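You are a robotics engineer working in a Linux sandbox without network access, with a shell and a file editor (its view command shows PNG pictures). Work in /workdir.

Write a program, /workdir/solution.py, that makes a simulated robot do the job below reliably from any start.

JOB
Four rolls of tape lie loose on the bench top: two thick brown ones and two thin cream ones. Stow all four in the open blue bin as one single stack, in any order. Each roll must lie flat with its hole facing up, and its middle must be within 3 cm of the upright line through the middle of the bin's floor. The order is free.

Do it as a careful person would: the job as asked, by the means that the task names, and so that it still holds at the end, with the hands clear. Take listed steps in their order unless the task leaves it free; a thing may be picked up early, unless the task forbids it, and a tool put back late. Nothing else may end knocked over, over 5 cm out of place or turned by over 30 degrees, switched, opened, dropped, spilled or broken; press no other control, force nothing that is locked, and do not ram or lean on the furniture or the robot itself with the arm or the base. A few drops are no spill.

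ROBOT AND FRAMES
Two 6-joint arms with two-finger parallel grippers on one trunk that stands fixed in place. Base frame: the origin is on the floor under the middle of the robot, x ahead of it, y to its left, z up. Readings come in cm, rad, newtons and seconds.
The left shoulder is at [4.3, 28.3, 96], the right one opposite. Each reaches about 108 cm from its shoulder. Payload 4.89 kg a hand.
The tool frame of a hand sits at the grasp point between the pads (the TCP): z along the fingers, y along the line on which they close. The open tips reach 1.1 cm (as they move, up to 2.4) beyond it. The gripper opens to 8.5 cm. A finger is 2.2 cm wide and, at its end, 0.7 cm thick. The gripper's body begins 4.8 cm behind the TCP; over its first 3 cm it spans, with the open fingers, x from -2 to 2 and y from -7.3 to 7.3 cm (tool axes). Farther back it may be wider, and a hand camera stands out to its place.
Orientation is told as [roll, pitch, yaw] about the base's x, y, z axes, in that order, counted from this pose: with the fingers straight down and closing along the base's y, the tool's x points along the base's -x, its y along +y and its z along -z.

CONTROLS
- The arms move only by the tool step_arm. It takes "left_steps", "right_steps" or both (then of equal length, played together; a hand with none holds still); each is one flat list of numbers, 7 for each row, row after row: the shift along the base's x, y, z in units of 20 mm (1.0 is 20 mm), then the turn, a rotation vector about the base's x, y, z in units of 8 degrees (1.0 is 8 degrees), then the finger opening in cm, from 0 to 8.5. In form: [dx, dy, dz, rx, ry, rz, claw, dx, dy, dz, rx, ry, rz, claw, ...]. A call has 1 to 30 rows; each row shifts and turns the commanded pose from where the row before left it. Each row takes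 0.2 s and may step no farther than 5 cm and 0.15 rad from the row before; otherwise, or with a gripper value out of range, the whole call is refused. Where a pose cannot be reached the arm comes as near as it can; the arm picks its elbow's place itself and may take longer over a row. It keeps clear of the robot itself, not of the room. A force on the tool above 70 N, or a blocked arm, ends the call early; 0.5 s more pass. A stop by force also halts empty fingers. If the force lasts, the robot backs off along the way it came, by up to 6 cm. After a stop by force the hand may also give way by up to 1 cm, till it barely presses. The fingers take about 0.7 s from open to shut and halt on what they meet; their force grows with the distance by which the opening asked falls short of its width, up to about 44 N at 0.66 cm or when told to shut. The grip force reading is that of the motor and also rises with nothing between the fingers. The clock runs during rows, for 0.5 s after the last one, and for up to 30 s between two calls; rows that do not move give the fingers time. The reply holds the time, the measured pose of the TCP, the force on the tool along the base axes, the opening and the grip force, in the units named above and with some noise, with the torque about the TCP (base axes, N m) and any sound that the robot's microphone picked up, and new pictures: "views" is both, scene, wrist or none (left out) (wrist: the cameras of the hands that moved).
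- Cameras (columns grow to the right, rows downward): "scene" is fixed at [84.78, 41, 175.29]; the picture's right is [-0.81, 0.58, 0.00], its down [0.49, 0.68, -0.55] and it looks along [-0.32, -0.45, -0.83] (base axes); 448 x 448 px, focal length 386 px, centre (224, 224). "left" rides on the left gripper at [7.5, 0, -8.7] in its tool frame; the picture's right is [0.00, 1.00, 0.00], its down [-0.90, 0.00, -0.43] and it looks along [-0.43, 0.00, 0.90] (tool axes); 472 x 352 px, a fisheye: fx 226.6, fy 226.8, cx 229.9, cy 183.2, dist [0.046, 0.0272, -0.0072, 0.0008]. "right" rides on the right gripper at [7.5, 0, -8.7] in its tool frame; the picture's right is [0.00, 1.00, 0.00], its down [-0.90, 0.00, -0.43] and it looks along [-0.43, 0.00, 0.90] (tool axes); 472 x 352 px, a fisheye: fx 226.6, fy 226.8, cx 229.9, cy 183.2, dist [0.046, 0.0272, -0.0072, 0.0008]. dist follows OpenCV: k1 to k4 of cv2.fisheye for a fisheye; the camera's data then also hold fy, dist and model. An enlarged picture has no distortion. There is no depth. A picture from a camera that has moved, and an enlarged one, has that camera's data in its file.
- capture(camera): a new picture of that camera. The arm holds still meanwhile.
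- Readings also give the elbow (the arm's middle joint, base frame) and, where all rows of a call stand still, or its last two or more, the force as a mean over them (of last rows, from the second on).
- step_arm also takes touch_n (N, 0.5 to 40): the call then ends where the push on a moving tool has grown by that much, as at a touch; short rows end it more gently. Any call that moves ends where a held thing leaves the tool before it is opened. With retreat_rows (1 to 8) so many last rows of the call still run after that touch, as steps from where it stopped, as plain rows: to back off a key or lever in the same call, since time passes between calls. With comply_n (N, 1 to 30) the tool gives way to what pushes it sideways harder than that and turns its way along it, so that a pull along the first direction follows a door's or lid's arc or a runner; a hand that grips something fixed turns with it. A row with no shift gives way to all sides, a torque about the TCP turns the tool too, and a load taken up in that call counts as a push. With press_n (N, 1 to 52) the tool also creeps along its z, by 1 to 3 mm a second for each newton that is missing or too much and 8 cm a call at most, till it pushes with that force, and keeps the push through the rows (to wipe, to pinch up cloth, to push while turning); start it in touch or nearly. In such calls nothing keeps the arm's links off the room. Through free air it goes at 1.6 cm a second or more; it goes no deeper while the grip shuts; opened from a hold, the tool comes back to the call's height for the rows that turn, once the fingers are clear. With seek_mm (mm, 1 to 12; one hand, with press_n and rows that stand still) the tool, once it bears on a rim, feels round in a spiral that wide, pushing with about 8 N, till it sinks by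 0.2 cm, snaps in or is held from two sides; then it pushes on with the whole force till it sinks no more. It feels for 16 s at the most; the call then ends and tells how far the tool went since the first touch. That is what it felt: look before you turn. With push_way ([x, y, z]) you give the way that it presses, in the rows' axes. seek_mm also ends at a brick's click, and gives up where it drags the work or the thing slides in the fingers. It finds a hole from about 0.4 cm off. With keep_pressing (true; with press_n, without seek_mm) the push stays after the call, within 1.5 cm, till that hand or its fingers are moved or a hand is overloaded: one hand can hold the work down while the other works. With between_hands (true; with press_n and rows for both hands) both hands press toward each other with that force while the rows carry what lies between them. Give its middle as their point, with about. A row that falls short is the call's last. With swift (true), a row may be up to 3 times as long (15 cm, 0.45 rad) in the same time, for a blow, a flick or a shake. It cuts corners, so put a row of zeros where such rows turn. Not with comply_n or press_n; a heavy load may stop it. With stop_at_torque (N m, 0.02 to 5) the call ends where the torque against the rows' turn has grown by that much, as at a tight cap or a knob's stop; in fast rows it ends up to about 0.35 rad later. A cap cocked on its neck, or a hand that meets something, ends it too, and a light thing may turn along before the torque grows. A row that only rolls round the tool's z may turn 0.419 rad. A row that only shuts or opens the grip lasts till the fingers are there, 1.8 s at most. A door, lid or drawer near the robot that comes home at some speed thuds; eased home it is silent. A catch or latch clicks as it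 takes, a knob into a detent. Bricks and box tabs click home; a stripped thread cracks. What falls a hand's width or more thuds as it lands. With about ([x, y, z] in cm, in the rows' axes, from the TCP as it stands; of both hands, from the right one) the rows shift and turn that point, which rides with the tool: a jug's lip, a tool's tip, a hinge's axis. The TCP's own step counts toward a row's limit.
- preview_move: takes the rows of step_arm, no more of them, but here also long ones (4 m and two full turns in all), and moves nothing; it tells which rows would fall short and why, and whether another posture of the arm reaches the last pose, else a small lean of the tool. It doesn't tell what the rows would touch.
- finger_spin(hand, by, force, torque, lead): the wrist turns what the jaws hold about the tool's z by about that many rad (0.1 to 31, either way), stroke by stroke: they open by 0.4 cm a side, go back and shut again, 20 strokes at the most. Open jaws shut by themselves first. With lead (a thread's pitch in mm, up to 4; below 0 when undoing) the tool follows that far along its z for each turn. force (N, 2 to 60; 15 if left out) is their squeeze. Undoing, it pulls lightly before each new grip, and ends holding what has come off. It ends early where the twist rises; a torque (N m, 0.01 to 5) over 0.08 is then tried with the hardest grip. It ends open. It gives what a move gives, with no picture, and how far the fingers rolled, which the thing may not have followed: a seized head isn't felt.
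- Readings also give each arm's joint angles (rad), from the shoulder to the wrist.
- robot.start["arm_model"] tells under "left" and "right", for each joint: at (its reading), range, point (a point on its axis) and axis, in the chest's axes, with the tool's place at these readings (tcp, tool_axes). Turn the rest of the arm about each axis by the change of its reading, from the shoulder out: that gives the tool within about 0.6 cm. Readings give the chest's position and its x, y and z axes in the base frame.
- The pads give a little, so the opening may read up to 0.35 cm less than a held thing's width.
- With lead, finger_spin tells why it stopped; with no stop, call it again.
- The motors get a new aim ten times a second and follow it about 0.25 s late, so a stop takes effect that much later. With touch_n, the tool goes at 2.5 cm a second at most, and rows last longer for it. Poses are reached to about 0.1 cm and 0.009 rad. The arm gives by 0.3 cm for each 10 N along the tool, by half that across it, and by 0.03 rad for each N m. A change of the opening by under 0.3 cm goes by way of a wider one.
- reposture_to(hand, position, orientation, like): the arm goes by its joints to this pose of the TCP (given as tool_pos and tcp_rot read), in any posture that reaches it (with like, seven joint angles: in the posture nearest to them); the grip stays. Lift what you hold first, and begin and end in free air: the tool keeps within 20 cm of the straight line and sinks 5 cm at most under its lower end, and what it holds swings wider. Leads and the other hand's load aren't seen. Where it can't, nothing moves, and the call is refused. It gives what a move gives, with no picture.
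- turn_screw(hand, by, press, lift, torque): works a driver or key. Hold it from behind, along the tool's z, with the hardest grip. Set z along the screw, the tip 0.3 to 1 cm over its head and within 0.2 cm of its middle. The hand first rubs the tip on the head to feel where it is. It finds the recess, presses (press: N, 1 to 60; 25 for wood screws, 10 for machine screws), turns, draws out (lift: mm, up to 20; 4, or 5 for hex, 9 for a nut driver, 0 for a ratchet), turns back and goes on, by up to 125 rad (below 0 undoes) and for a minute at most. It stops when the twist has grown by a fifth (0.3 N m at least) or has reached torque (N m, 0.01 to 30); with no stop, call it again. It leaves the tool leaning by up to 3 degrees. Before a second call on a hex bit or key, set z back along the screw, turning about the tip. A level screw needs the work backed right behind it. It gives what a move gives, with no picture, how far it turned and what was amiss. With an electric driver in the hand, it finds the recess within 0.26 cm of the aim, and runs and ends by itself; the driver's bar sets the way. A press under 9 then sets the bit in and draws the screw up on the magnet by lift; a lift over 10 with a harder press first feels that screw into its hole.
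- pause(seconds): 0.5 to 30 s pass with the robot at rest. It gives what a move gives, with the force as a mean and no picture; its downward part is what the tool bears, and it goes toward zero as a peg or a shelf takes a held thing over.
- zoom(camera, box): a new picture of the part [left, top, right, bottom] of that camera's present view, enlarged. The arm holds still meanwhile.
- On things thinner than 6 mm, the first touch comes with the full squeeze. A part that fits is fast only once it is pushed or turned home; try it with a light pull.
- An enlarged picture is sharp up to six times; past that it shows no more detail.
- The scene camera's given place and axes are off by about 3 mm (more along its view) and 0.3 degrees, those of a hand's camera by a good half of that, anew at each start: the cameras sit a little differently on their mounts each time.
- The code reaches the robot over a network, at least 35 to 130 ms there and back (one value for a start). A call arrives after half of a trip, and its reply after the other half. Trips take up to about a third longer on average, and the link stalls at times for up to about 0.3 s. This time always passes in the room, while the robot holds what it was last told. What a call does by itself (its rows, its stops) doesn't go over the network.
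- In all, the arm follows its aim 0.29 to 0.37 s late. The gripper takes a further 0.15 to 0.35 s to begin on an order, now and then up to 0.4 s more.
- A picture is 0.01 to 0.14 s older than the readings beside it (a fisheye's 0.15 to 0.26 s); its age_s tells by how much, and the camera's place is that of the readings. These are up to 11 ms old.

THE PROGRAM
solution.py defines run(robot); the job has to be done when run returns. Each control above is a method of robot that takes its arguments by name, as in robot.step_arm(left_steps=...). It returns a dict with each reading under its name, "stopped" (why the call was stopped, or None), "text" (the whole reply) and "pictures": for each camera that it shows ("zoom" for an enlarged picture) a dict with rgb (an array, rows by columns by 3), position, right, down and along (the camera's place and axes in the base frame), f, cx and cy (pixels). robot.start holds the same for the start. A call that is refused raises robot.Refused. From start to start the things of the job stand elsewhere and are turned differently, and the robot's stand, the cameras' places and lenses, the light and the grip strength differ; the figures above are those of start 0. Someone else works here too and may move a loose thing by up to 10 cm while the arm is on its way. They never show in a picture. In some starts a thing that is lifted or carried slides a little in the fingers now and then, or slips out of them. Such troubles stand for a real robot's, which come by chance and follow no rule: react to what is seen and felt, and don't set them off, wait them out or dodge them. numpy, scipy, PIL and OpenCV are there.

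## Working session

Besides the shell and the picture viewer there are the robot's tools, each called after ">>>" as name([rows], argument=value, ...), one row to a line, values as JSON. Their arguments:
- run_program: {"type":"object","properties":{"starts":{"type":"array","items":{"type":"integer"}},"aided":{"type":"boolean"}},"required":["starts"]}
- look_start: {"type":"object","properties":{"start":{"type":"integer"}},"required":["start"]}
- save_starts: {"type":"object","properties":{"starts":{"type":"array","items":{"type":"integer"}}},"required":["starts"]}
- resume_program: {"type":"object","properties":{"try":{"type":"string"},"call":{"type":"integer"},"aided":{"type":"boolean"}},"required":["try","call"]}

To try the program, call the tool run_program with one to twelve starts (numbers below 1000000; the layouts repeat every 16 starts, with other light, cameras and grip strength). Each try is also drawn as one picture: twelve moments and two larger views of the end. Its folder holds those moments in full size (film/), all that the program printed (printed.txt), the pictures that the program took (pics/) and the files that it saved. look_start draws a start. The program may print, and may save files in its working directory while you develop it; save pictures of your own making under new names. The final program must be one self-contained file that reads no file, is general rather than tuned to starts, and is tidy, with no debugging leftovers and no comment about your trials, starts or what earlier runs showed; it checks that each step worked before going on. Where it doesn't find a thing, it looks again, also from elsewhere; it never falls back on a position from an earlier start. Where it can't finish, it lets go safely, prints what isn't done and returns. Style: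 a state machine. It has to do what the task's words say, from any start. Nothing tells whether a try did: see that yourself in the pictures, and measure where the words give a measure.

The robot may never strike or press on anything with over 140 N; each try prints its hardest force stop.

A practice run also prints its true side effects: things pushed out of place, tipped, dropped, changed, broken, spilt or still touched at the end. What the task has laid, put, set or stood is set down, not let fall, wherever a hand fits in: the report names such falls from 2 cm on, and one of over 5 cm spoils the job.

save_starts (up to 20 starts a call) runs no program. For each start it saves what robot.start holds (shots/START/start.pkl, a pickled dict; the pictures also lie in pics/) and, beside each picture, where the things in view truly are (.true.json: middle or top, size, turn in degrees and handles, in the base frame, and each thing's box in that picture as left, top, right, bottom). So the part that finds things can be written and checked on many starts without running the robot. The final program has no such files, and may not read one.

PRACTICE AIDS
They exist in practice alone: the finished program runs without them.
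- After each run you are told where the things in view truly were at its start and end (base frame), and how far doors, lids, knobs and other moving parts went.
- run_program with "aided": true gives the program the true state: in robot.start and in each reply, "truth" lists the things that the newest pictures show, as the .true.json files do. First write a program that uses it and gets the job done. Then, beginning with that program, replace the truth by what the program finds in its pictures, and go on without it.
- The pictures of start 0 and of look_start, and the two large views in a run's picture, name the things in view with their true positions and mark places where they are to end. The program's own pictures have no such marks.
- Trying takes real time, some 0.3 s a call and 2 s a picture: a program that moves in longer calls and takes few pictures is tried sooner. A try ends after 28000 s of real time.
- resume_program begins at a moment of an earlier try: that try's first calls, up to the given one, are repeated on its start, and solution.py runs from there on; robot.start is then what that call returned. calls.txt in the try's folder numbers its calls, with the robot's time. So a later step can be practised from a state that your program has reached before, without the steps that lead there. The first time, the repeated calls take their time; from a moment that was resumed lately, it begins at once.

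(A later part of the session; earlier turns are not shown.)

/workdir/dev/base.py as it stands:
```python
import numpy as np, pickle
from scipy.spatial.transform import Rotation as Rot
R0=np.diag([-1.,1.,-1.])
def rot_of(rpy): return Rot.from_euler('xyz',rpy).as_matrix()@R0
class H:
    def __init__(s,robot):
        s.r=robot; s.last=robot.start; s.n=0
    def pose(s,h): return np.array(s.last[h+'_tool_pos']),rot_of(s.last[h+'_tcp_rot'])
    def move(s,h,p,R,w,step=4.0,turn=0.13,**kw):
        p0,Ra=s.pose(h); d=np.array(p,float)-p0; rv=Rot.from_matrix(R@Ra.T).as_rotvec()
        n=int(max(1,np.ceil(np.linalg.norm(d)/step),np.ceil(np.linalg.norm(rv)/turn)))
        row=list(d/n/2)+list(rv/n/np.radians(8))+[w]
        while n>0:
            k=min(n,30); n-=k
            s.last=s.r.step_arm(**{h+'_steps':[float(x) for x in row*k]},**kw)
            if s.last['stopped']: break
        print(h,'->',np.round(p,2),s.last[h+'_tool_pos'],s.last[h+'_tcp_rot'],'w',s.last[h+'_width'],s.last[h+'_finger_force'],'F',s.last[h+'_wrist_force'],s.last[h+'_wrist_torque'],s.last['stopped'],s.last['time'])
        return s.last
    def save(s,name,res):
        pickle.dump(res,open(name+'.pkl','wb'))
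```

>>> run_program(starts=[0], aided=true)

```text
start 0: the program ran to its end; ended at 12 s after 13 calls; force stops 0; side effects: none; picture: runs/002_start0/film.png
truly, at the start (base frame, cm): packing tape roll middle [59.4, 22.8, 92.4], turned -97.0 degrees; blue bin top [71.3, -4.1, 90.4], turned 128.0 degrees; packing tape roll middle [60.4, -31.9, 92.4], turned 73.0 degrees; clear tape roll middle [78.5, -30.4, 91.0], turned -95.0 degrees; clear tape roll middle [73.1, 21.7, 91.0], turned 6.0 degrees; kitchen scale tare button middle [66.2, 44.5, 91.9], slid to -0.0 (shut 0.0, open 0.2); parts bin middle [71.3, -4.1, 96.2], turned 128.0 degrees; kitchen scale middle [74.8, 50.0, 90.9], turned -90.0 degrees
truly, at the end (base frame, cm): packing tape roll middle [59.4, 22.8, 92.4], turned -97.0 degrees; blue bin top [71.3, -4.1, 90.4], turned 128.0 degrees; packing tape roll middle [60.4, -31.9, 92.4], turned 73.0 degrees; clear tape roll middle [78.5, -30.4, 91.0], turned -95.0 degrees; clear tape roll middle [73.1, 21.7, 91.0], turned 6.0 degrees; parts bin middle [71.3, -4.1, 96.2], turned 128.0 degrees
truly, parts that move: kitchen scale tare button slides from 0 (shut) to 2 (open) mm: -0 at the start, -0 to -0 on the way, -0 at the end
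t': 0, 'foot_top_z': [90.0, 91.8]}]
2.99 times; it has an f, cx and cy of its own
{'position': array([ 84.78,  41.  , 175.29]), 'right': array([-0.812 ,  0.5837,  0.    ]), 'down': array([ 0.4863,  0.6766, -0.5529]), 'along': array([-0.3227, -0.449 , -0.8332]), 'f': 1154.1, 'cx': 430.1, 'cy': 131.4, 'age_s': 0.11, 'rgb': (448, 448, 3)}
3.20 times; it has an f, cx and cy of its own
{'position': array([ 43.68,  22.75, 126.61]), 'right': array([ 2.e-04,  1.e+00, -2.e-04]), 'down': array([ 9.035e-01, -1.000e-04,  4.286e-01]), 'along': array([ 4.286e-01, -2.000e-04, -9.035e-01]), 'f': 725.1, 'cx': 235.4, 'cy': 176.1, 'age_s': 0.204, 'rgb': (472, 472, 3)}
right -> [ 60 -15 125] [60.08, -14.96, 124.97] [-0.002, 0.0, 0.0] w 1.46 0.1 F [-0.4, 0.3, 0.4] [-0.05, 0.03, 0.02] None 1.9
left -> [ 55  22 135] [54.93, 21.96, 135.04] [0.0, -0.002, 0.0] w 8.52 0.0 F [-0.2, -0.7, 0.2] [0.01, 0.04, -0.02] None 3.7
left -> [ 58  18 135] [58.07, 17.93, 135.02] [-1.199, -0.002, 0.002] w 8.52 0.0 F [-0.5, 0.3, -0.1] [0.02, 0.04, 0.02] None 6.5
taken
right -> [ 60 -15 125] [60.08, -14.98, 125.0] [0.002, -0.002, 1.567] w 1.46 0.0 F [0.0, 0.3, -0.6] [0.01, 0.02, 0.02] None 10.0
right -> [ 60 -15 125] [59.92, -15.01, 125.0] [-0.005, 0.003, 1.576] w 3.47 0.1 F [0.6, 0.3, 0.3] [-0.02, 0.01, 0.0] None 11.7
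{'stopped': None, 'text': 'right hand would fall short: row 1 (row 1: joint 3 at its end (1 is at the shoulder); short by 14.8 cm and 0.0 rad; no clear posture reaches the last pose from here)', 'right hand would fall short': 'row 1 (row 1: joint 3 at its end (1 is at the shoulder); short by 14.8 cm and 0.0 rad; no clear posture reaches the last pose from here)', 'truth': [{'name': 'packing tape roll', 'centre': [59.4, 22.8, 92.4], 'size': [10.4, 10.4, 4.8], 'yaw': -97.0, 'tilt': 0, 'foot_top_z': [90.0, 94.8]}, {'name': 'blue bin', 'top': [71.3, -4.1, 90.4], 'size': [13.6, 22.1], 'yaw': 128.0}, {'name': 'packing tape roll', 'centre': [60.4, -31.9, 92.4], 'size': [10.4, 10.4, 4.8], 'yaw': 73.0, 'tilt': 0, 'foot_top_z': [90.0, 94.8]}, {'name': 'clear tape roll', 'centre': [78.5, -30.4, 91.0], 'size': [10.4, 10.4, 1.9], 'yaw': -95.0, 'tilt': 0, 'foot_top_z': [90.0, 91.9]}, {'name': 'clear tape roll', 'centre': [73.1, 21.7, 91.0], 'size': [10.4, 10.4, 1.9], 'yaw': 6.0, 'tilt': 0, 'foot_top_z': [90.0, 91.9]}, {'name': 'parts bin', 'centre': [71.3, -4.1, 96.2], 'size': [15.0, 23.5, 12.5], 'yaw': 128.0, 'tilt': 0, 'foot_top_z': [90.0, 102.5], 'handles': [[80.3, 2.9, 96.5]]}], 'pictures': {}}
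```

```bash
cd /workdir/runs/002_start0; ls -R . | head -60; cat calls.txt | cut -c1-200; python3 -c "
from PIL import Image; import glob
fs=sorted(glob.glob('pics/*.png')); print(fs)
im=Image.new('RGB',(472*4,472*2))
for i,f in enumerate([f for f in fs if '000_' not in f][:8]): im.paste(Image.open(f),(472*(i%4),472*(i//4)))
im.save('/tmp/m.png')"
```

```text
.:
calls.txt
film
film.png
frontz.pkl
frontz2.pkl
pics
printed.txt
side.pkl
sidez.pkl
solution.py
zbin.pkl
zl.pkl
zrolls.pkl

./film:
00_0s.png
01_0s.png
02_6s.png
03_6s.png
04_6s.png
05_6s.png
06_12s.png
07_12s.png
08_12s.png
09_12s.png
10_12s.png
11_12s.png

./pics:
000_left.json
000_left.png
000_right.json
000_right.png
000_scene.json
000_scene.png
001_zoom.json
001_zoom.png
002_zoom.json
002_zoom.png
003_zoom.json
003_zoom.png
008_left.json
008_left.png
009_zoom.json
009_zoom.png
011_zoom.json
011_zoom.png
014_zoom.json
014_zoom.png
1 0.0 s zoom
2 0.1 s zoom
3 0.2 s zoom
4 1.9 s step_arm
5 3.7 s step_arm
6 6.5 s step_arm
7 6.5 s capture
8 6.6 s zoom
9 10.0 s step_arm
10 10.0 s zoom
11 11.7 s step_arm
12 11.7 s zoom
13 11.8 s preview_move
['pics/000_left.png', 'pics/000_right.png', 'pics/000_scene.png', 'pics/001_zoom.png', 'pics/002_zoom.png', 'pics/003_zoom.png', 'pics/008_left.png', 'pics/009_zoom.png', 'pics/011_zoom.png', 'pics/014_zoom.png']
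```

View /tmp/m.png

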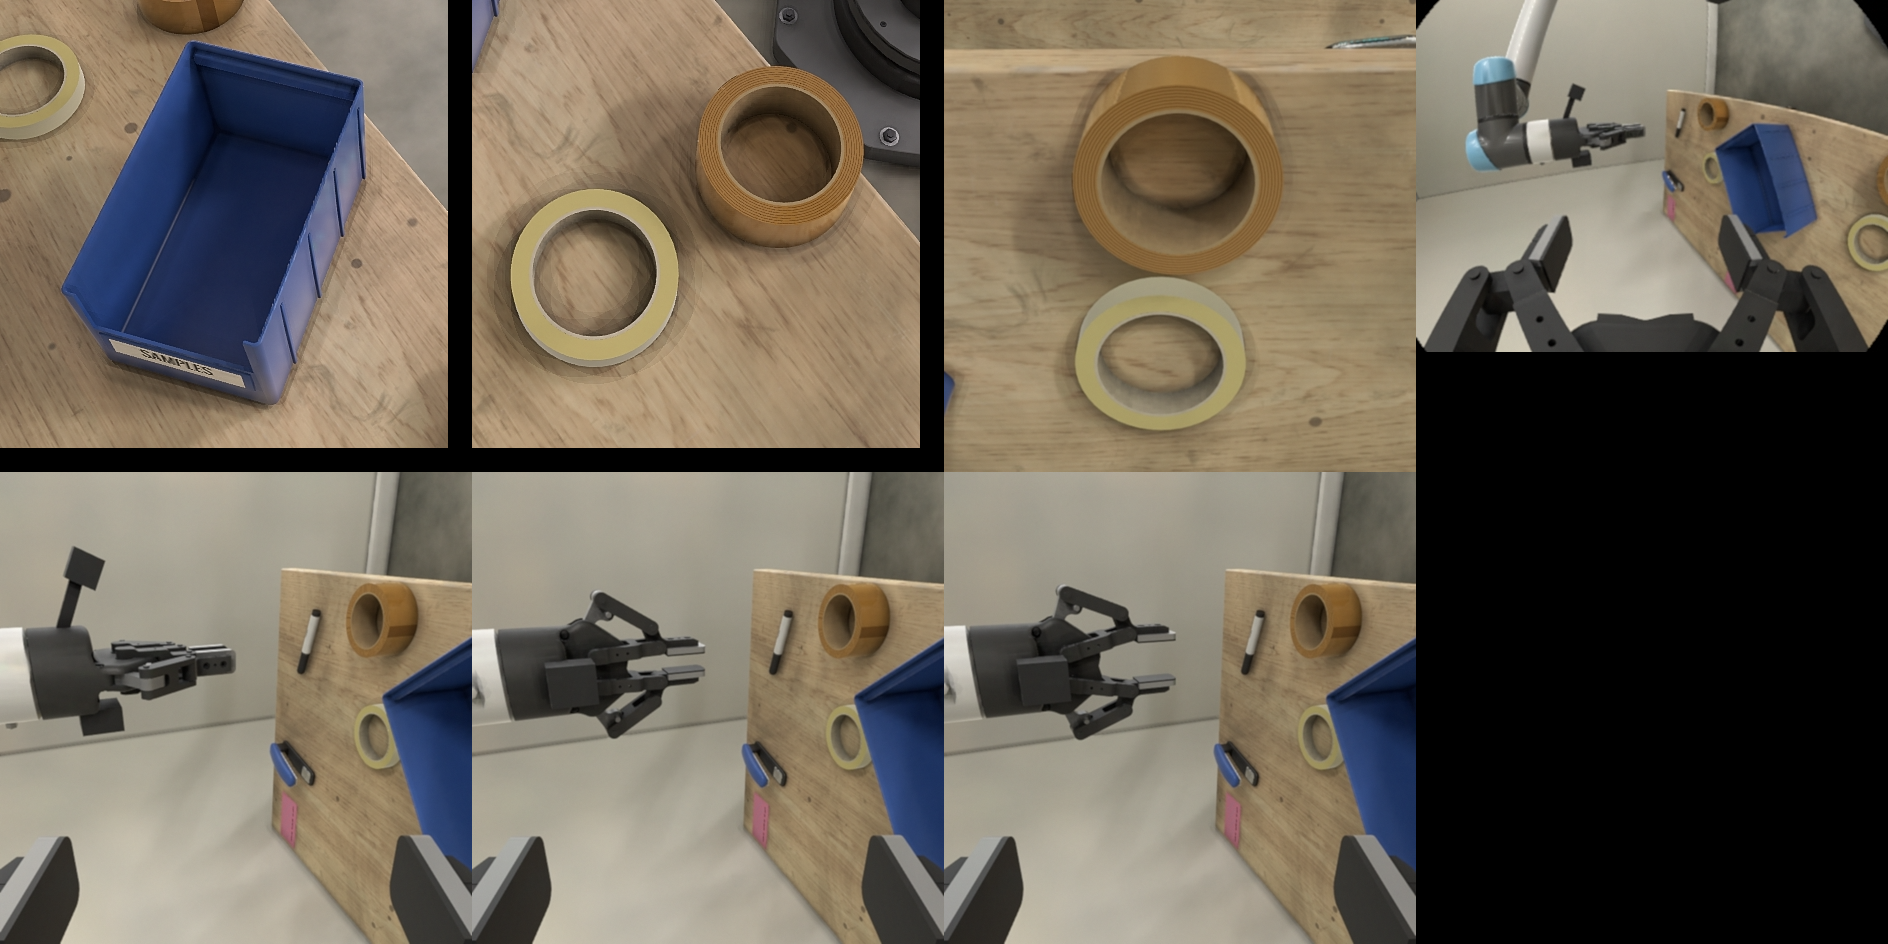

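```bash
cd /workdir; cat > dev/grid.py <<'EOF'
import pickle,numpy as np,cv2,sys
sys.path.insert(0,'dev')
from base import *
def proj(p,X):
    d=np.asarray(X,float)-p['position']
    return np.stack([d@p['right']/(d@p['along'])*p['f']+p['cx'],d@p['down']/(d@p['along'])*p['f']+p['cy']],-1)
out=[]
for n,ax,yaw in [('sidez',0,0),('frontz',1,1.567),('frontz2',1,1.576)]:
    p=pickle.load(open(f'runs/002_start0/{n}.pkl','rb'))['pictures']['zoom']
    S=3
    im=cv2.resize(p['rgb'],None,fx=S,fy=S,interpolation=cv2.INTER_CUBIC)
    im=(255*(im/255.)**0.6).astype(np.uint8)
    R=rot_of([0,0,yaw]); t=np.array([60.08,-14.97,125])
    for a in range(-10,13,2):
        for z in range(-16,5,2):
            v=np.zeros(3); v[ax]=a; v[2]=z
            u=proj(p,t+R@v)*S
            cv2.circle(im,(int(u[0]),int(u[1])),4 if a==0 or z==0 else 2,(255,0,0) if a==0 or z==0 else (0,255,0),-1)
    out.append(im[150:950,:800])
cv2.imwrite('/tmp/m.png',np.hstack(out[:2])[...,::-1])
EOF
python3 dev/grid.py
```

```text
(no output)
```

View /tmp/m.png

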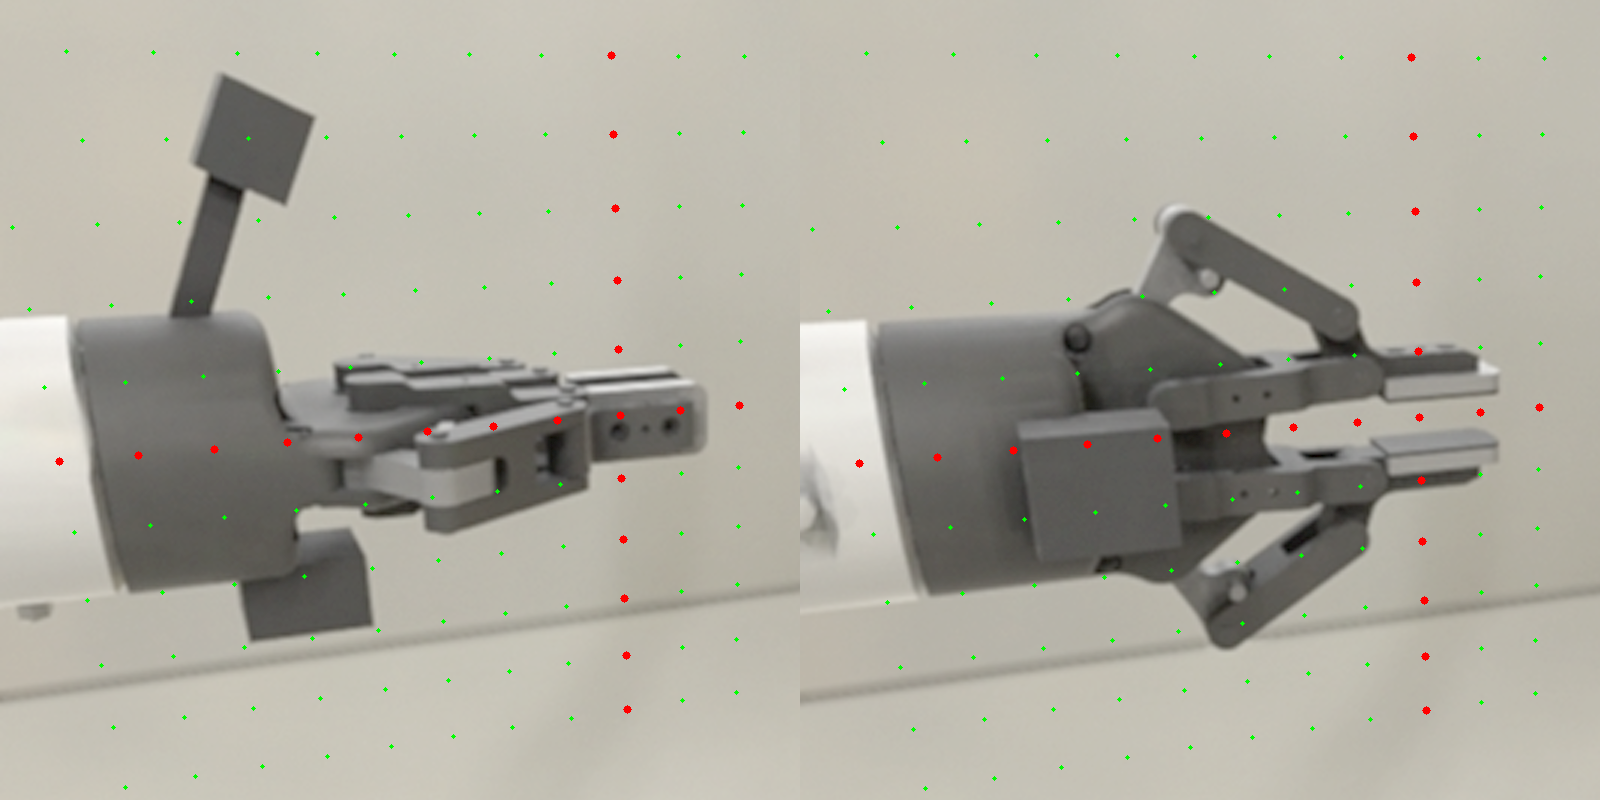

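```bash
cd /workdir; cat > dev/kin.py <<'EOF'
import numpy as np,pickle,sys,time
sys.path.insert(0,'dev')
from base import *
class Arm:
    def __init__(s,start,h):
        m=start['arm_model'][h]; A=np.array(start['chest axes']).T; o=np.array(start['chest position'])
        s.idx=[i for i,a in enumerate(m['axis']) if np.linalg.norm(a)>0.5]
        s.at=np.array(m['at'])[s.idx]; s.rng=np.array(m['range'])[s.idx]
        s.pt=np.array(m['point'])[s.idx]@A.T+o; s.ax=np.array(m['axis'])[s.idx]@A.T
        s.ax/=np.linalg.norm(s.ax,axis=1)[:,None]
        s.tcp=A@np.array(m['tcp'])+o; s.R=A@np.array(m['tool_axes']).T
    def fk(s,q):
        R=np.eye(3); t=np.zeros(3); P=[];W=[]
        for p,a,d in zip(s.pt,s.ax,q-s.at):
            P.append(R@p+t); W.append(R@a)
            Ri=Rot.from_rotvec(a*d).as_matrix()
            t=t+R@(p-Ri@p); R=R@Ri
        return R@s.tcp+t,R@s.R,np.array(P),np.array(W)
    def ik(s,p,R,q):
        q=q.copy()
        for i in range(60):
            t,Rt,P,W=s.fk(q)
            e=np.r_[p-t,30*Rot.from_matrix(R@Rt.T).as_rotvec()]
            if np.linalg.norm(e)<0.02: return q,True
            J=np.vstack([np.cross(W,t-P).T,30*W.T])
            dq=np.linalg.solve(J.T@J+1.0*np.eye(6),J.T@e)
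            q=np.clip(q+dq*min(1,0.4/abs(dq).max()),s.rng[:,0],s.rng[:,1])
        return q,False
if __name__=='__main__':
    d=pickle.load(open('shots/0/start.pkl','rb'))
    a=Arm(d,'right')
    for x in [85,90,94,98,102,106,110,113]:
        row=[]
        for y in [-45,-28,-10,5,20]:
            best=None
            for tilt in range(0,75,5):
                az=np.arctan2(y+42,x-6)
                R=Rot.from_euler('z',az).as_matrix()@Rot.from_euler('y',-np.radians(tilt)).as_matrix()@R0
                ok=True
                for z in [93,106]:
                    q,o=a.ik(np.array([x,y,z]),R,a.at); ok&=o and q[2]>0.2
                if ok: best=tilt;break
            row.append(best)
        print(x,row)
EOF
python3 dev/kin.py
cat > dev/bingeo.py <<'EOF'
import pickle,numpy as np,cv2,sys
p=pickle.load(open('runs/002_start0/zbin.pkl','rb'))['pictures']['zoom']
def proj(p,X):
    d=np.asarray(X,float)-p['position']
    return np.stack([d@p['right']/(d@p['along'])*p['f']+p['cx'],d@p['down']/(d@p['along'])*p['f']+p['cy']],-1)
a=np.radians(128); R=np.array([[np.cos(a),-np.sin(a),0],[np.sin(a),np.cos(a),0],[0,0,1]])
S=2.5
im=cv2.resize(p['rgb'],None,fx=S,fy=S,interpolation=cv2.INTER_CUBIC)
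im=(255*(im/255.)**0.6).astype(np.uint8)
for z in [0,6.5,12.5]:
    P=np.array([[-7.5,-11.75,z],[7.5,-11.75,z],[7.5,11.75,z],[-7.5,11.75,z]])@R.T+[71.3,-4.1,90]
    cv2.polylines(im,[np.int32(proj(p,P)*S)],True,(255,0,0),1)
cv2.imwrite('/tmp/m.png',im[...,::-1])
EOF
python3 dev/bingeo.py
```

```text
85 [0, 0, 5, 15, 35]
90 [0, 5, 15, 25, 50]
94 [10, 10, 20, 35, 65]
98 [15, 20, 30, 45, None]
102 [25, 30, 40, 60, None]
106 [35, 40, 50, None, None]
110 [50, 50, None, None, None]
113 [60, 70, None, None, None]
```

View /tmp/m.png

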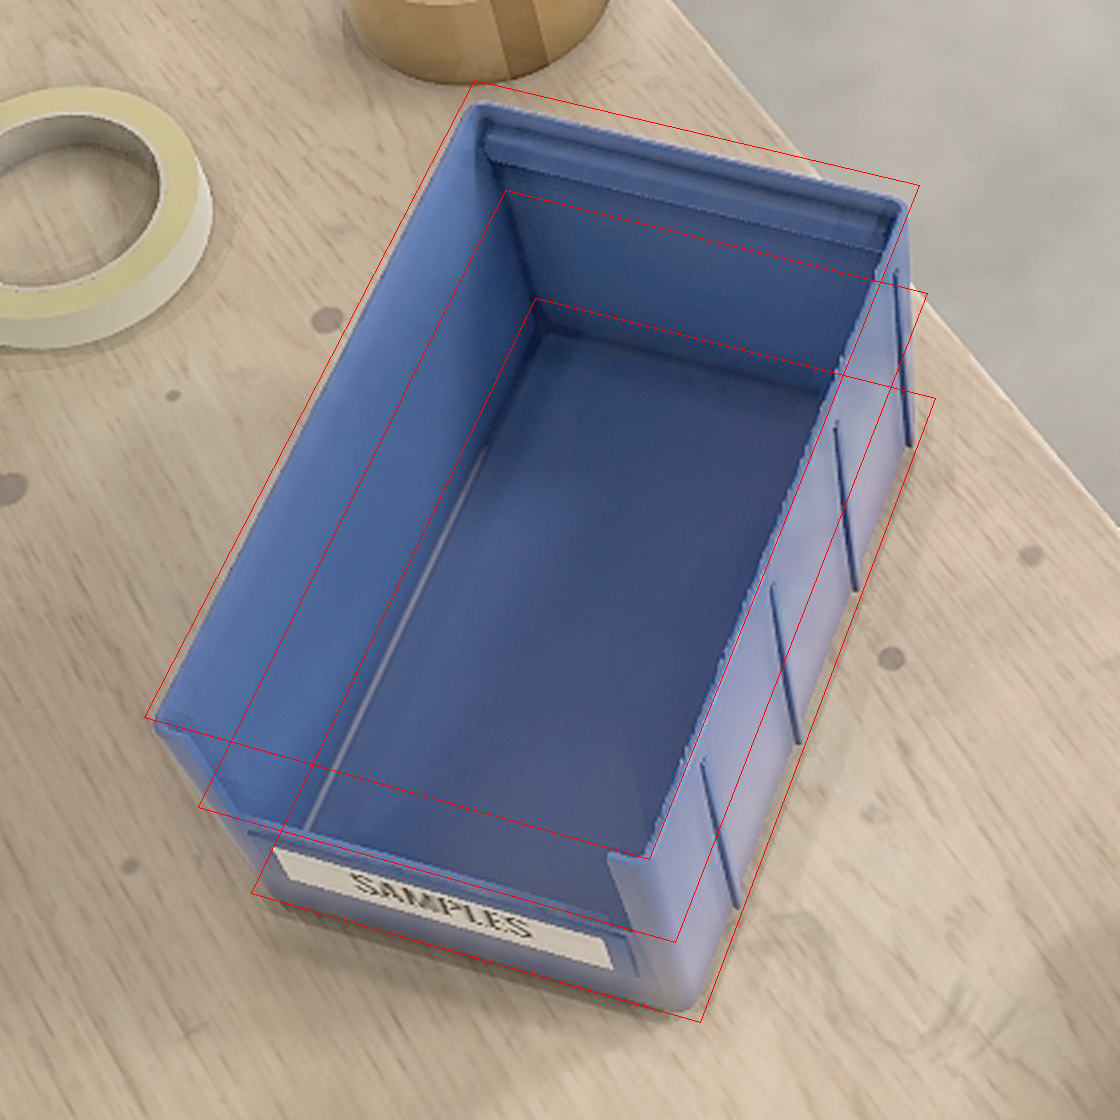

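```bash
cd /workdir; cat > dev/aided.py <<'EOF'
import pickle
import numpy as np
from scipy.spatial.transform import Rotation

BENCH_Z=90.0; R_OUT=5.2; R_IN=3.8; R_WALL=4.5
UP=np.array([0,0,1.]); R0=np.diag([-1.,1.,-1.]); TIP=2.4
def turn(v): return Rotation.from_rotvec(v).as_matrix()
def yaw_rot(a): return turn(np.multiply.outer(a,UP))
def wrap(a): return (a+np.pi)%(2*np.pi)-np.pi

class Arm:
    def __init__(s,start,h):
        m=start['arm_model'][h]; A=np.array(start['chest axes']).T; o=np.array(start['chest position'])
        s.idx=[i for i,a in enumerate(m['axis']) if np.linalg.norm(a)>0.5]
        s.at=np.array(m['at'])[s.idx]; s.rng=np.array(m['range'])[s.idx]
        s.pt=np.array(m['point'])[s.idx]@A.T+o; s.ax=np.array(m['axis'])[s.idx]@A.T
        s.ax/=np.linalg.norm(s.ax,axis=1)[:,None]
        s.tcp=A@np.array(m['tcp'])+o; s.R=A@np.array(m['tool_axes']).T
    def fk(s,q):
        n=len(q); R=np.tile(np.eye(3),(n,1,1)); t=np.zeros((n,3)); P=[];W=[]
        for j,(p,a) in enumerate(zip(s.pt,s.ax)):
            P.append(R@p+t); W.append(R@a)
            R=R@turn(np.outer(q[:,j]-s.at[j],a)); t=P[-1]-R@p
        return R@s.tcp+t,R@s.R,np.stack(P,1),np.stack(W,1)
    def ik(s,p,R):
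        q=np.tile(s.at,(len(p),1)); lo,hi=s.rng.T.copy(); lo[2]=0.25; lo[5]=-9; hi[5]=9
        for i in range(30):
            t,Rt,P,W=s.fk(q)
            e=np.hstack([p-t,30*Rotation.from_matrix(R@Rt.transpose(0,2,1)).as_rotvec()])
            J=np.concatenate([np.cross(W,t[:,None]-P),30*W],2)
            dq=np.linalg.solve(J@J.transpose(0,2,1)+np.eye(6),J@e[...,None])[...,0]
            q=np.clip(q+dq*np.minimum(1,0.5/(abs(dq).max(1,keepdims=True)+1e-9)),lo,hi)
        q[:,5]=wrap(q[:,5])
        return q,(np.linalg.norm(e,axis=1)<0.05)&(abs(q[:,5])<2.8)

def box_points(lo,hi):
    g=[np.linspace(a,b,int((b-a)/0.9)+2) for a,b in zip(lo,hi)]
    P=np.stack(np.meshgrid(*g),-1).reshape(-1,3)
    return P[(np.isclose(P,lo)|np.isclose(P,hi)).sum(1)>=2]
def hand_points(w):
    parts=[box_points([6.4,-1.4,-11.3],[9.6,1.4,-8.2]),box_points([-5.6,-1.7,-12],[-2.5,1.7,-8.2]),box_points([-2,-4.2,-10],[2,4.2,-5])]
    for s in (1,-1):
        f=box_points([-1.1,w/2,-1.4],[1.1,w/2+1.3,TIP])
        k=np.vstack([np.linspace([x,w/2+2.3,-2.0],[x,6.2+.15*w,-6.3],9) for x in(-1.4,1.4)])
        parts+=[f*[1,s,1],k*[1,s,1]]
    a=np.linspace(0,2*np.pi,20)
    parts+=[np.c_[3.9*np.cos(a),3.9*np.sin(a),np.full(20,z)] for z in(-10,-13,-16,-20)]
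    return np.vstack(parts)
# bin frame: u toward the low front
WALLS=np.array([[[-11.75,6.9,0],[11.75,7.5,12.5]],[[-11.75,-7.5,0],[11.75,-6.9,12.5]],[[-11.75,-7.5,0],[-10.3,7.5,12.5]],
  [[11.05,-7.5,0],[11.75,7.5,6.5]],[[11.05,5.8,0],[11.75,7.5,12.5]],[[11.05,-7.5,0],[11.75,-5.8,12.5]]])
def bin_gap(b,P):
    L=(P-[b[0],b[1],BENCH_Z])@yaw_rot(b[2])
    d=np.maximum(WALLS[:,0]-L[...,None,:],L[...,None,:]-WALLS[:,1])
    return (np.linalg.norm(np.maximum(d,0),axis=-1)+np.minimum(d.max(-1),0)).min((-1,-2))

def split(R):
    z=R[:,2]; ax=np.cross(-UP,z); s=np.linalg.norm(ax)
    sw=ax/s*np.arctan2(s,-z[2]) if s>1e-9 else np.zeros(3)
    Y=turn(-sw)@R@R0
    return sw,np.arctan2(Y[1,0],Y[0,0])

class Job:
    def __init__(s,robot):
        s.r=robot; s.last=robot.start; s.arms={h:Arm(robot.start,h) for h in('left','right')}; s.n=0; s.known={}
    def pose(s,h): return np.array(s.last[h+'_tool_pos']),Rotation.from_euler('xyz',s.last[h+'_tcp_rot']).as_matrix()@R0
    def keep(s,tag,res):
        s.n+=1; pickle.dump(res,open(f'{s.n:03d}_{tag}.pkl','wb')); return res
    def move(s,h,p,R,w,step=4.0,tag='',still=0,**kw):
        p0,Ra=s.pose(h); (s0,y0),(s1,y1)=split(Ra),split(R)
        def az(p):
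            d=p-s.arms[h].pt[0]; return np.arctan2(d[1],d[0])+(1 if h=='left' else -1)*np.arcsin(13.3/np.hypot(d[0],d[1]))
        y0=az(p0)+wrap(y0-az(p0)); y1=az(p)+wrap(y1-az(p))
        n=int(max(1,np.ceil(np.linalg.norm(p-p0)/step),np.ceil((abs(y1-y0)+np.linalg.norm(s1-s0))/0.14)))
        t=np.linspace(0,1,n+1)
        Rs=turn(s0+np.outer(t,s1-s0))@yaw_rot(y0+t*(y1-y0))@R0
        rv=Rotation.from_matrix(Rs[1:]@Rs[:-1].transpose(0,2,1)).as_rotvec()
        rows=np.c_[np.tile((p-p0)/n/2,(n,1)),rv/np.radians(8),np.full(n,w)]
        rows=np.vstack([rows]+[[0]*6+[w]]*still)
        for i in range(0,len(rows),30):
            s.last=s.r.step_arm(**{h+'_steps':rows[i:i+30].ravel().tolist()},**kw)
            if s.last['stopped']: break
        L=s.last; e=s.pose(h)[0]-p
        print(f"{tag:7s}{h[0]} t{L['time']} err",np.round(e,2),'w',L[h+'_width'],L[h+'_finger_force'],'F',L[h+'_wrist_force'],L[h+'_wrist_torque'],L['stopped'] or '',[l for l in L['text'].split('\n') if 'sound' in l or 'heard' in l] or '')
        return L
    def truth(s):
        T=s.last.get('truth',[])
        for t in T:
            if t['name']=='parts bin': s.bin=np.array([*t['centre'][:2],np.radians(t['yaw']-90)])
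            if t['name']=='blue bin': s.bin=np.array([*t['top'][:2],np.radians(t['yaw']-90)])
        return [t for t in T if 'tape' in t['name']]
    def near(s,c,hgt):
        T=[t for t in s.truth() if abs(t['size'][2]-hgt)<.1]
        if not T: return None
        return min(T,key=lambda t:np.linalg.norm(np.array(t['centre'])-c))
    def grip(s,tilt,side,hgt):
        """tool pose in the frame of the roll's top"""
        G=turn([0,-tilt,0])@R0; depth=min(hgt-0.35,2.6)
        tip=np.array([0,side*R_WALL,-depth+1.1*abs(np.sin(tilt))])
        return tip-G[:,2]*(TIP-0.6*abs(np.sin(tilt))*0),G
    def options(s,h,top,g,G):
        a=np.radians(np.arange(-180,180,15)); Z=yaw_rot(a)
        p=top+Z@g; R=Z@G
        q,ok=s.arms[h].ik(p,R); hi=p.copy(); hi[:,2]=110
        ok&=s.arms[h].ik(hi,R)[1]
        gap=bin_gap(s.bin,p[:,None]+hand_points(3.4)@R.transpose(0,2,1))
        cost=np.where(ok&(gap>0.35),0.3*abs(q[:,5])+2*np.maximum(0,1.5-gap)+np.maximum(0,0.6-q[:,2])*2,np.inf)
        return cost,p,R,gap
    def plan(s,top,hgt,dest):
        best=(np.inf,)
        for h in ('left','right'):
            if (h=='left')!=(top[1]>s.bin[1]): continue
            for tilt in (0,10,-10,20,-20,30,-30,40):
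                for side in(1,-1):
                    g,G=s.grip(np.radians(tilt),side,hgt)
                    c1,p1,R1,_=s.options(h,top,g,G); c2,_,_,gap=s.options(h,dest,g,G)
                    c=c1.min()+c2.min()+abs(tilt)*0.08
                    if c<best[0]: best=(c,h,tilt,side,g,G,p1[c1.argmin()],R1[c1.argmin()],gap[c2.argmin()])
        return best
    def park(s,h,**kw):
        sg=1 if h=='left' else -1
        s.move(h,np.array([62,30.*sg,128]),R0,8.5,tag='park',**kw)
    def run(s):
        for h in('left','right'):
            s.park(h)
        s.last=s.keep('survey',s.r.step_arm(left_steps=[0]*6+[8.5],right_steps=[0]*6+[8.5],views='both'))
        rolls=sorted(s.truth(),key=lambda t:-t['size'][2]); print('bin',s.bin,[(t['centre']) for t in rolls])
        z=BENCH_Z+0.4
        for t in rolls:
            hgt=t['size'][2]; top=np.array(t['centre'])+UP*hgt/2; top[2]=BENCH_Z+hgt
            dest=np.array([*s.bin[:2],z+hgt])
            pl=s.plan(top,hgt,dest)
            if len(pl)==1: print('NO PLAN'); continue
            c,h,tilt,side,g,G,p,R,gap=pl; print('PLAN',t['centre'],h,'tilt',tilt,'side',side,'cost',round(c,2),'gap',round(gap,2))
            hi=p.copy(); hi[2]=109
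            s.keep('above',s.move(h,hi,R,4.0,tag='above',views='wrist'))
            t2=s.near(np.array(t['centre']),hgt); d=np.array(t2['centre'])-t['centre']
            if np.linalg.norm(d)>0.3:
                print('MOVED',d); top=top+d; c,h,tilt,side,g,G,p,R,gap=s.plan(top,hgt,dest); hi=p.copy(); hi[2]=109; s.move(h,hi,R,4.0,tag='above')
            s.keep('pre',s.move(h,p+UP*4.5,R,4.0,tag='pre',views='wrist'))
            t3=s.near(np.array(t2['centre']),hgt); d=np.array(t3['centre'])-t2['centre']
            if np.linalg.norm(d)>0.3: print('MOVED LATE',d); p=p+d; hi=hi+d; s.move(h,p+UP*4.5,R,4.0,tag='pre')
            s.move(h,p,R,4.0,step=0.5,tag='down',touch_n=5)
            s.move(h,*s.pose(h),0.0,tag='shut',still=2)
            def inhand(tag):
                P,Q=s.pose(h); t=s.near(P,hgt)
                if t: print('      in hand',tag,np.round(Q.T@(np.array(t['centre'])-P),2),'tilt',t['tilt'],t['centre'],t['foot_top_z'])
            hi=p.copy(); hi[2]+=14.5
            s.keep('lift',s.move(h,hi,R,0.0,step=2.5,tag='lift',still=2,views='wrist')); inhand('lift')
            s.truth(); dest=np.array([*s.bin[:2],z+hgt]); c2,p2,R2,gap=s.options(h,dest,g,G); p2,R2=p2[c2.argmin()],R2[c2.argmin()]
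            hi2=p2.copy(); hi2[2]=hi[2]
            s.keep('over',s.move(h,hi2,R2,0.0,step=3,tag='carry',still=2,views='both')); inhand('over')
            b0=s.bin.copy(); s.truth()
            if abs(s.bin-b0).max()>0.2: print('BIN MOVED',s.bin-b0)
            s.keep('low',s.move(h,p2+UP*1.2,R2,0.0,step=0.5,tag='lower',touch_n=5,views='wrist')); inhand('low')
            s.move(h,p2-UP*0.8,R2,0.0,step=0.12,tag='touch',touch_n=3)
            s.move(h,*s.pose(h),3.2,tag='open',still=2)
            hi2[2]=max(hi2[2],z+hgt+9)
            s.keep('placed',s.move(h,hi2,R2,3.2,step=2.5,tag='up',views='wrist')); t=s.near(dest,hgt); print('      placed',t and (np.round(np.array(t['centre'])-dest+UP*hgt/2,2),t['tilt']))
            z+=hgt
            s.park(h)
        s.keep('end',s.r.step_arm(left_steps=[0]*6+[8.5],right_steps=[0]*6+[8.5],views='both'))
def run(robot): Job(robot).run()
EOF
cp dev/aided.py solution.py
```

```text
(no output)
```

>>> run_program(starts=[0], aided=true)

```text
start 0: the program ran to its end; ended at 116 s after 49 calls; force stops 0; side effects: none; picture: runs/003_start0/film.png
truly, at the start (base frame, cm): packing tape roll middle [59.4, 22.8, 92.4], turned -97.0 degrees; blue bin top [71.3, -4.1, 90.4], turned 128.0 degrees; packing tape roll middle [60.4, -31.9, 92.4], turned 73.0 degrees; clear tape roll middle [78.5, -30.4, 91.0], turned -95.0 degrees; clear tape roll middle [73.1, 21.7, 91.0], turned 6.0 degrees; kitchen scale tare button middle [66.2, 44.5, 91.9], slid to -0.0 (shut 0.0, open 0.2); parts bin middle [71.3, -4.1, 96.2], turned 128.0 degrees; kitchen scale middle [74.8, 50.0, 90.9], turned -90.0 degrees
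truly, at the end (base frame, cm): packing tape roll middle [71.5, -4.0, 92.8], turned -130.0 degrees; packing tape roll middle [71.3, -4.0, 97.6], turned 44.0 degrees; clear tape roll middle [71.2, -4.1, 101.0], turned -113.0 degrees; clear tape roll middle [71.2, -4.1, 102.9], turned -8.0 degrees; kitchen scale tare button middle [66.2, 44.5, 91.9], slid to -0.0 (shut 0.0, open 0.2); parts bin middle [71.3, -4.1, 96.2], turned 128.0 degrees; kitchen scale middle [74.8, 50.0, 90.9], turned -90.0 degrees
truly, parts that move: kitchen scale tare button slides from 0 (shut) to 2 (open) mm: -0 at the start, -0 to -0 on the way, -0 at the end; stapler arm turns from 0 (shut) to 9 (open) degrees: -0 at the start, -0 to -0 on the way, -0 at the end
0.0, -0.02]  
      in hand lift [0.06 4.26 3.03] tilt 6 [78.4, -30.6, 104.3] [102.6, 106.1]
carry  r t79.6 err [ 0.01 -0.11 -0.04] w 1.6 43.5 F [-0.5, 0.1, -0.5] [-0.02, 0.02, -0.02]  
      in hand over [-0.03  4.32  3.01] tilt 6 [71.3, -4.4, 104.2] [102.5, 105.9]
lower  r t81.8 err [0.09 0.07 0.08] w 1.53 43.7 F [-0.3, -0.8, 0.6] [0.08, 0.04, 0.0]  
      in hand low [0.04 4.3  2.85] tilt 3 [71.3, -4.2, 101.2] [99.9, 102.6]
touch  r t83.7 err [0.02 0.14 1.63] w 1.53 43.6 F [-1.3, -0.3, 0.4] [0.0, 0.02, 0.0] stopped in row 7 (right hand): the force on the tool changed by as much as was asked; the commanded pose now lies on the row's line, as far along as the tool got 
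open   r t85.5 err [0. 0. 0.] w 3.24 0.1 F [0.1, -0.9, -0.3] [0.0, 0.01, 0.0]  
up     r t86.9 err [-0.02 -0.1  -0.08] w 3.24 0.1 F [0.2, -0.3, -0.3] [-0.05, 0.02, 0.0]  
      placed (array([-0.1 ,  0.  ,  0.05]), 0)
park   r t89.3 err [-0.08  0.1  -0.01] w 8.48 0.0 F [-1.0, -0.2, 0.4] [0.0, -0.06, 0.01]  
PLAN [73.1, 21.7, 91.0] left tilt 0 side -1 cost 0.03 gap 2.93
above  l t92.7 err [ 0.01 -0.   -0.17] w 4.01 0.1 F [0.5, -0.5, -0.4] [0.0, 0.0, -0.01]  
pre    l t94.1 err [0.01 0.07 0.14] w 4.01 0.1 F [-0.3, 0.6, 0.0] [-0.01, -0.01, -0.02]  
down   l t97.0 err [-0.05 -0.07  0.03] w 4.01 0.1 F [-0.7, 0.1, 0.3] [0.0, 0.02, 0.02]  
shut   l t99.0 err [0. 0. 0.] w 1.55 43.4 F [0.1, -0.9, -0.1] [-0.03, -0.03, 0.02]  
lift   l t101.3 err [-0.08  0.05  0.01] w 1.55 43.8 F [0.5, -0.1, -0.2] [-0.04, 0.03, -0.01]  
      in hand lift [0.1  4.32 1.77] tilt 0 [72.9, 21.6, 105.5] [104.5, 106.4]
carry  l t104.3 err [ 0.11 -0.08  0.06] w 1.55 44.0 F [-0.1, -0.1, -0.2] [-0.01, 0.01, 0.03]  
      in hand over [0.06 4.35 1.79] tilt 1 [71.3, -4.3, 105.5] [104.4, 106.5]
lower  l t105.7 err [ 0.07  0.07 -0.03] w 1.55 43.5 F [-0.3, 0.4, 0.9] [-0.03, -0.01, 0.01]  
      in hand low [0.11 4.35 1.83] tilt 0 [71.2, -4.1, 104.0] [103.0, 105.0]
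touch  l t108.7 err [-0.01  0.07  0.86] w 1.55 43.9 F [-0.3, -1.1, 0.3] [0.05, -0.01, 0.0] stopped in row 12 (left hand): the force on the tool changed by as much as was asked; the commanded pose now lies on the row's line, as far along as the tool got 
open   l t110.5 err [0.   0.   0.01] w 3.26 0.1 F [-0.8, 0.2, 0.6] [0.01, -0.02, 0.02]  
up     l t112.0 err [ 0.03  0.01 -0.07] w 3.26 0.1 F [0.6, -1.0, 0.1] [0.01, -0.02, -0.02]  
      placed (array([-0.1 ,  0.  ,  0.05]), 0)
park   l t115.0 err [-0.04 -0.04  0.07] w 8.52 0.1 F [1.0, -0.2, -0.3] [-0.03, -0.05, -0.01]
```

```bash
cd /workdir; cut -c1-150 runs/003_start0/printed.txt | head -52
```

```text
park   l t1.8 err [ 0.12  0.02 -0.05] w 8.52 0.0 F [-0.3, 0.4, -0.1] [0.0, 0.01, 0.03]  
park   r t3.3 err [-0.01 -0.01 -0.02] w 8.53 0.0 F [-0.1, 0.7, -0.5] [0.0, 0.01, 0.0]  
bin [71.3        -4.1         0.66322512] [[59.4, 22.8, 92.4], [60.4, -31.9, 92.4], [78.5, -30.4, 91.0], [73.1, 21.7, 91.0]]
PLAN [59.4, 22.8, 92.4] left tilt 0 side 1 cost 1.65 gap 0.7
above  l t7.3 err [-0.13 -0.03  0.09] w 4.01 0.1 F [0.3, -0.1, 0.0] [-0.02, -0.04, 0.0]  
pre    l t8.6 err [ 0.02  0.02 -0.04] w 4.01 0.0 F [-0.2, 0.6, 0.2] [0.01, -0.01, 0.01]  
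MOVED LATE [2.3 4.7 0. ]
pre    l t9.8 err [ 0.07 -0.08  0.  ] w 4.01 0.0 F [0.4, 0.9, -0.3] [-0.01, 0.0, -0.02]  
down   l t12.6 err [-0.07  0.04  0.03] w 4.01 0.2 F [-0.4, 0.3, 0.0] [0.01, -0.01, 0.0]  
shut   l t14.5 err [-0.01  0.    0.01] w 1.59 44.0 F [0.5, -1.0, 0.1] [0.05, 0.02, -0.01]  
lift   l t16.9 err [-0.02  0.07 -0.02] w 1.59 43.6 F [0.2, -0.2, -0.9] [0.07, 0.01, -0.04]  
      in hand lift [-0.12 -4.38  2.26] tilt 0 [61.8, 27.7, 106.8] [104.4, 109.2]
carry  l t20.5 err [-0.01 -0.08  0.  ] w 1.59 43.8 F [0.2, 0.1, -1.4] [0.05, -0.02, 0.02]  
      in hand over [-0.13 -4.32  2.21] tilt 0 [71.5, -4.1, 106.9] [104.4, 109.3]
lower  l t26.4 err [ 0.01 -0.11 -0.13] w 1.59 44.0 F [0.2, -0.5, -1.2] [0.05, -0.06, 0.05]  
      in hand low [-0.11 -4.31  2.27] tilt 0 [71.5, -4.1, 93.8] [91.4, 96.2]
touch  l t29.4 err [0.03 0.03 0.83] w 1.59 43.4 F [-0.1, 0.2, -0.5] [0.06, -0.02, 0.02] stopped in row 12 (left hand): the force on the tool changed b
open   l t31.4 err [0. 0. 0.] w 3.21 0.0 F [0.1, -0.6, -0.2] [0.0, 0.03, 0.0]  
up     l t33.4 err [-0.06 -0.03 -0.02] w 3.21 0.0 F [-1.3, -0.6, -0.8] [0.0, 0.02, -0.03]  
      placed (array([ 0.2,  0.1, -0. ]), 0)
park   l t36.1 err [-0.02 -0.07 -0.05] w 8.49 0.1 F [-0.1, 0.0, -0.4] [-0.04, -0.04, 0.01]  
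PLAN [60.4, -31.9, 92.4] right tilt 0 side 1 cost 0.28 gap 2.2
above  r t40.0 err [-0.08  0.    0.06] w 3.98 0.0 F [-0.5, 0.8, 0.3] [-0.03, 0.01, 0.03]  
pre    r t41.4 err [ 0.04  0.07 -0.03] w 3.98 0.0 F [0.2, -0.1, -0.1] [-0.07, 0.01, -0.02]  
down   r t43.9 err [ 0.1  -0.08 -0.04] w 3.98 0.0 F [0.0, 0.3, 0.6] [0.01, 0.0, 0.04]  
shut   r t45.9 err [ 0.01  0.   -0.01] w 1.57 44.1 F [0.2, -0.6, -0.3] [-0.03, 0.05, 0.04]  
lift   r t48.2 err [-0.04 -0.01 -0.06] w 1.57 43.8 F [0.2, -1.1, -1.4] [0.1, 0.0, 0.03]  
      in hand lift [ 0.06 -4.39  2.13] tilt 0 [60.3, -31.8, 106.9] [104.4, 109.3]
carry  r t51.6 err [-0.01 -0.1   0.07] w 1.57 43.7 F [-0.8, 1.1, -1.3] [0.05, -0.02, -0.01]  
      in hand over [ 0.05 -4.4   2.19] tilt 0 [71.3, -4.1, 107.0] [104.6, 109.4]
lower  r t55.8 err [0.06 0.09 0.03] w 1.57 43.7 F [0.2, 0.2, -2.1] [0.08, -0.04, 0.02]  
      in hand low [ 0.08 -4.44  2.13] tilt 0 [71.3, -3.9, 98.9] [96.5, 101.3]
touch  r t59.1 err [-0.01 -0.04  0.74] w 1.57 43.5 F [-0.8, -1.1, -0.4] [-0.01, -0.04, -0.01] stopped in row 13 (right hand): the force on the tool ch
open   r t60.8 err [0.   0.   0.01] w 3.2 0.0 F [0.0, -0.1, -0.5] [-0.01, 0.02, 0.03]  
up     r t62.4 err [ 0.   -0.04  0.  ] w 3.2 0.1 F [-0.6, 0.1, -0.2] [-0.01, 0.03, 0.0]  
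      placed (array([ 0. ,  0.1, -0. ]), 0)
park   r t65.2 err [0.07 0.1  0.03] w 8.53 0.1 F [0.0, -0.4, 0.5] [0.02, -0.03, 0.01]  
PLAN [78.5, -30.4, 91.0] right tilt 0 side -1 cost 0.19 gap 1.51
above  r t68.2 err [-0.01 -0.04 -0.02] w 4.01 0.0 F [0.0, 0.6, -0.4] [0.02, 0.01, 0.02]  
pre    r t69.6 err [ 0.06 -0.03 -0.09] w 4.01 0.0 F [-0.2, 0.2, 1.6] [-0.02, 0.03, 0.03]  
down   r t72.1 err [-0.04  0.01  0.05] w 4.01 0.0 F [0.2, -0.1, 0.3] [-0.01, 0.01, 0.02]  
shut   r t74.1 err [0.   0.   0.01] w 1.6 44.0 F [-1.0, 0.4, 0.7] [-0.01, -0.02, -0.02]  
lift   r t76.4 err [-0.07  0.03  0.07] w 1.6 43.8 F [1.3, -0.2, -1.0] [-0.01, 0.0, -0.02]  
      in hand lift [0.06 4.26 3.03] tilt 6 [78.4, -30.6, 104.3] [102.6, 106.1]
carry  r t79.6 err [ 0.01 -0.11 -0.04] w 1.6 43.5 F [-0.5, 0.1, -0.5] [-0.02, 0.02, -0.02]  
      in hand over [-0.03  4.32  3.01] tilt 6 [71.3, -4.4, 104.2] [102.5, 105.9]
lower  r t81.8 err [0.09 0.07 0.08] w 1.53 43.7 F [-0.3, -0.8, 0.6] [0.08, 0.04, 0.0]  
      in hand low [0.04 4.3  2.85] tilt 3 [71.3, -4.2, 101.2] [99.9, 102.6]
touch  r t83.7 err [0.02 0.14 1.63] w 1.53 43.6 F [-1.3, -0.3, 0.4] [0.0, 0.02, 0.0] stopped in row 7 (right hand): the force on the tool changed by a
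open   r t85.5 err [0. 0. 0.] w 3.24 0.1 F [0.1, -0.9, -0.3] [0.0, 0.01, 0.0]  
up     r t86.9 err [-0.02 -0.1  -0.08] w 3.24 0.1 F [0.2, -0.3, -0.3] [-0.05, 0.02, 0.0]  
      placed (array([-0.1 ,  0.  ,  0.05]), 0)
```

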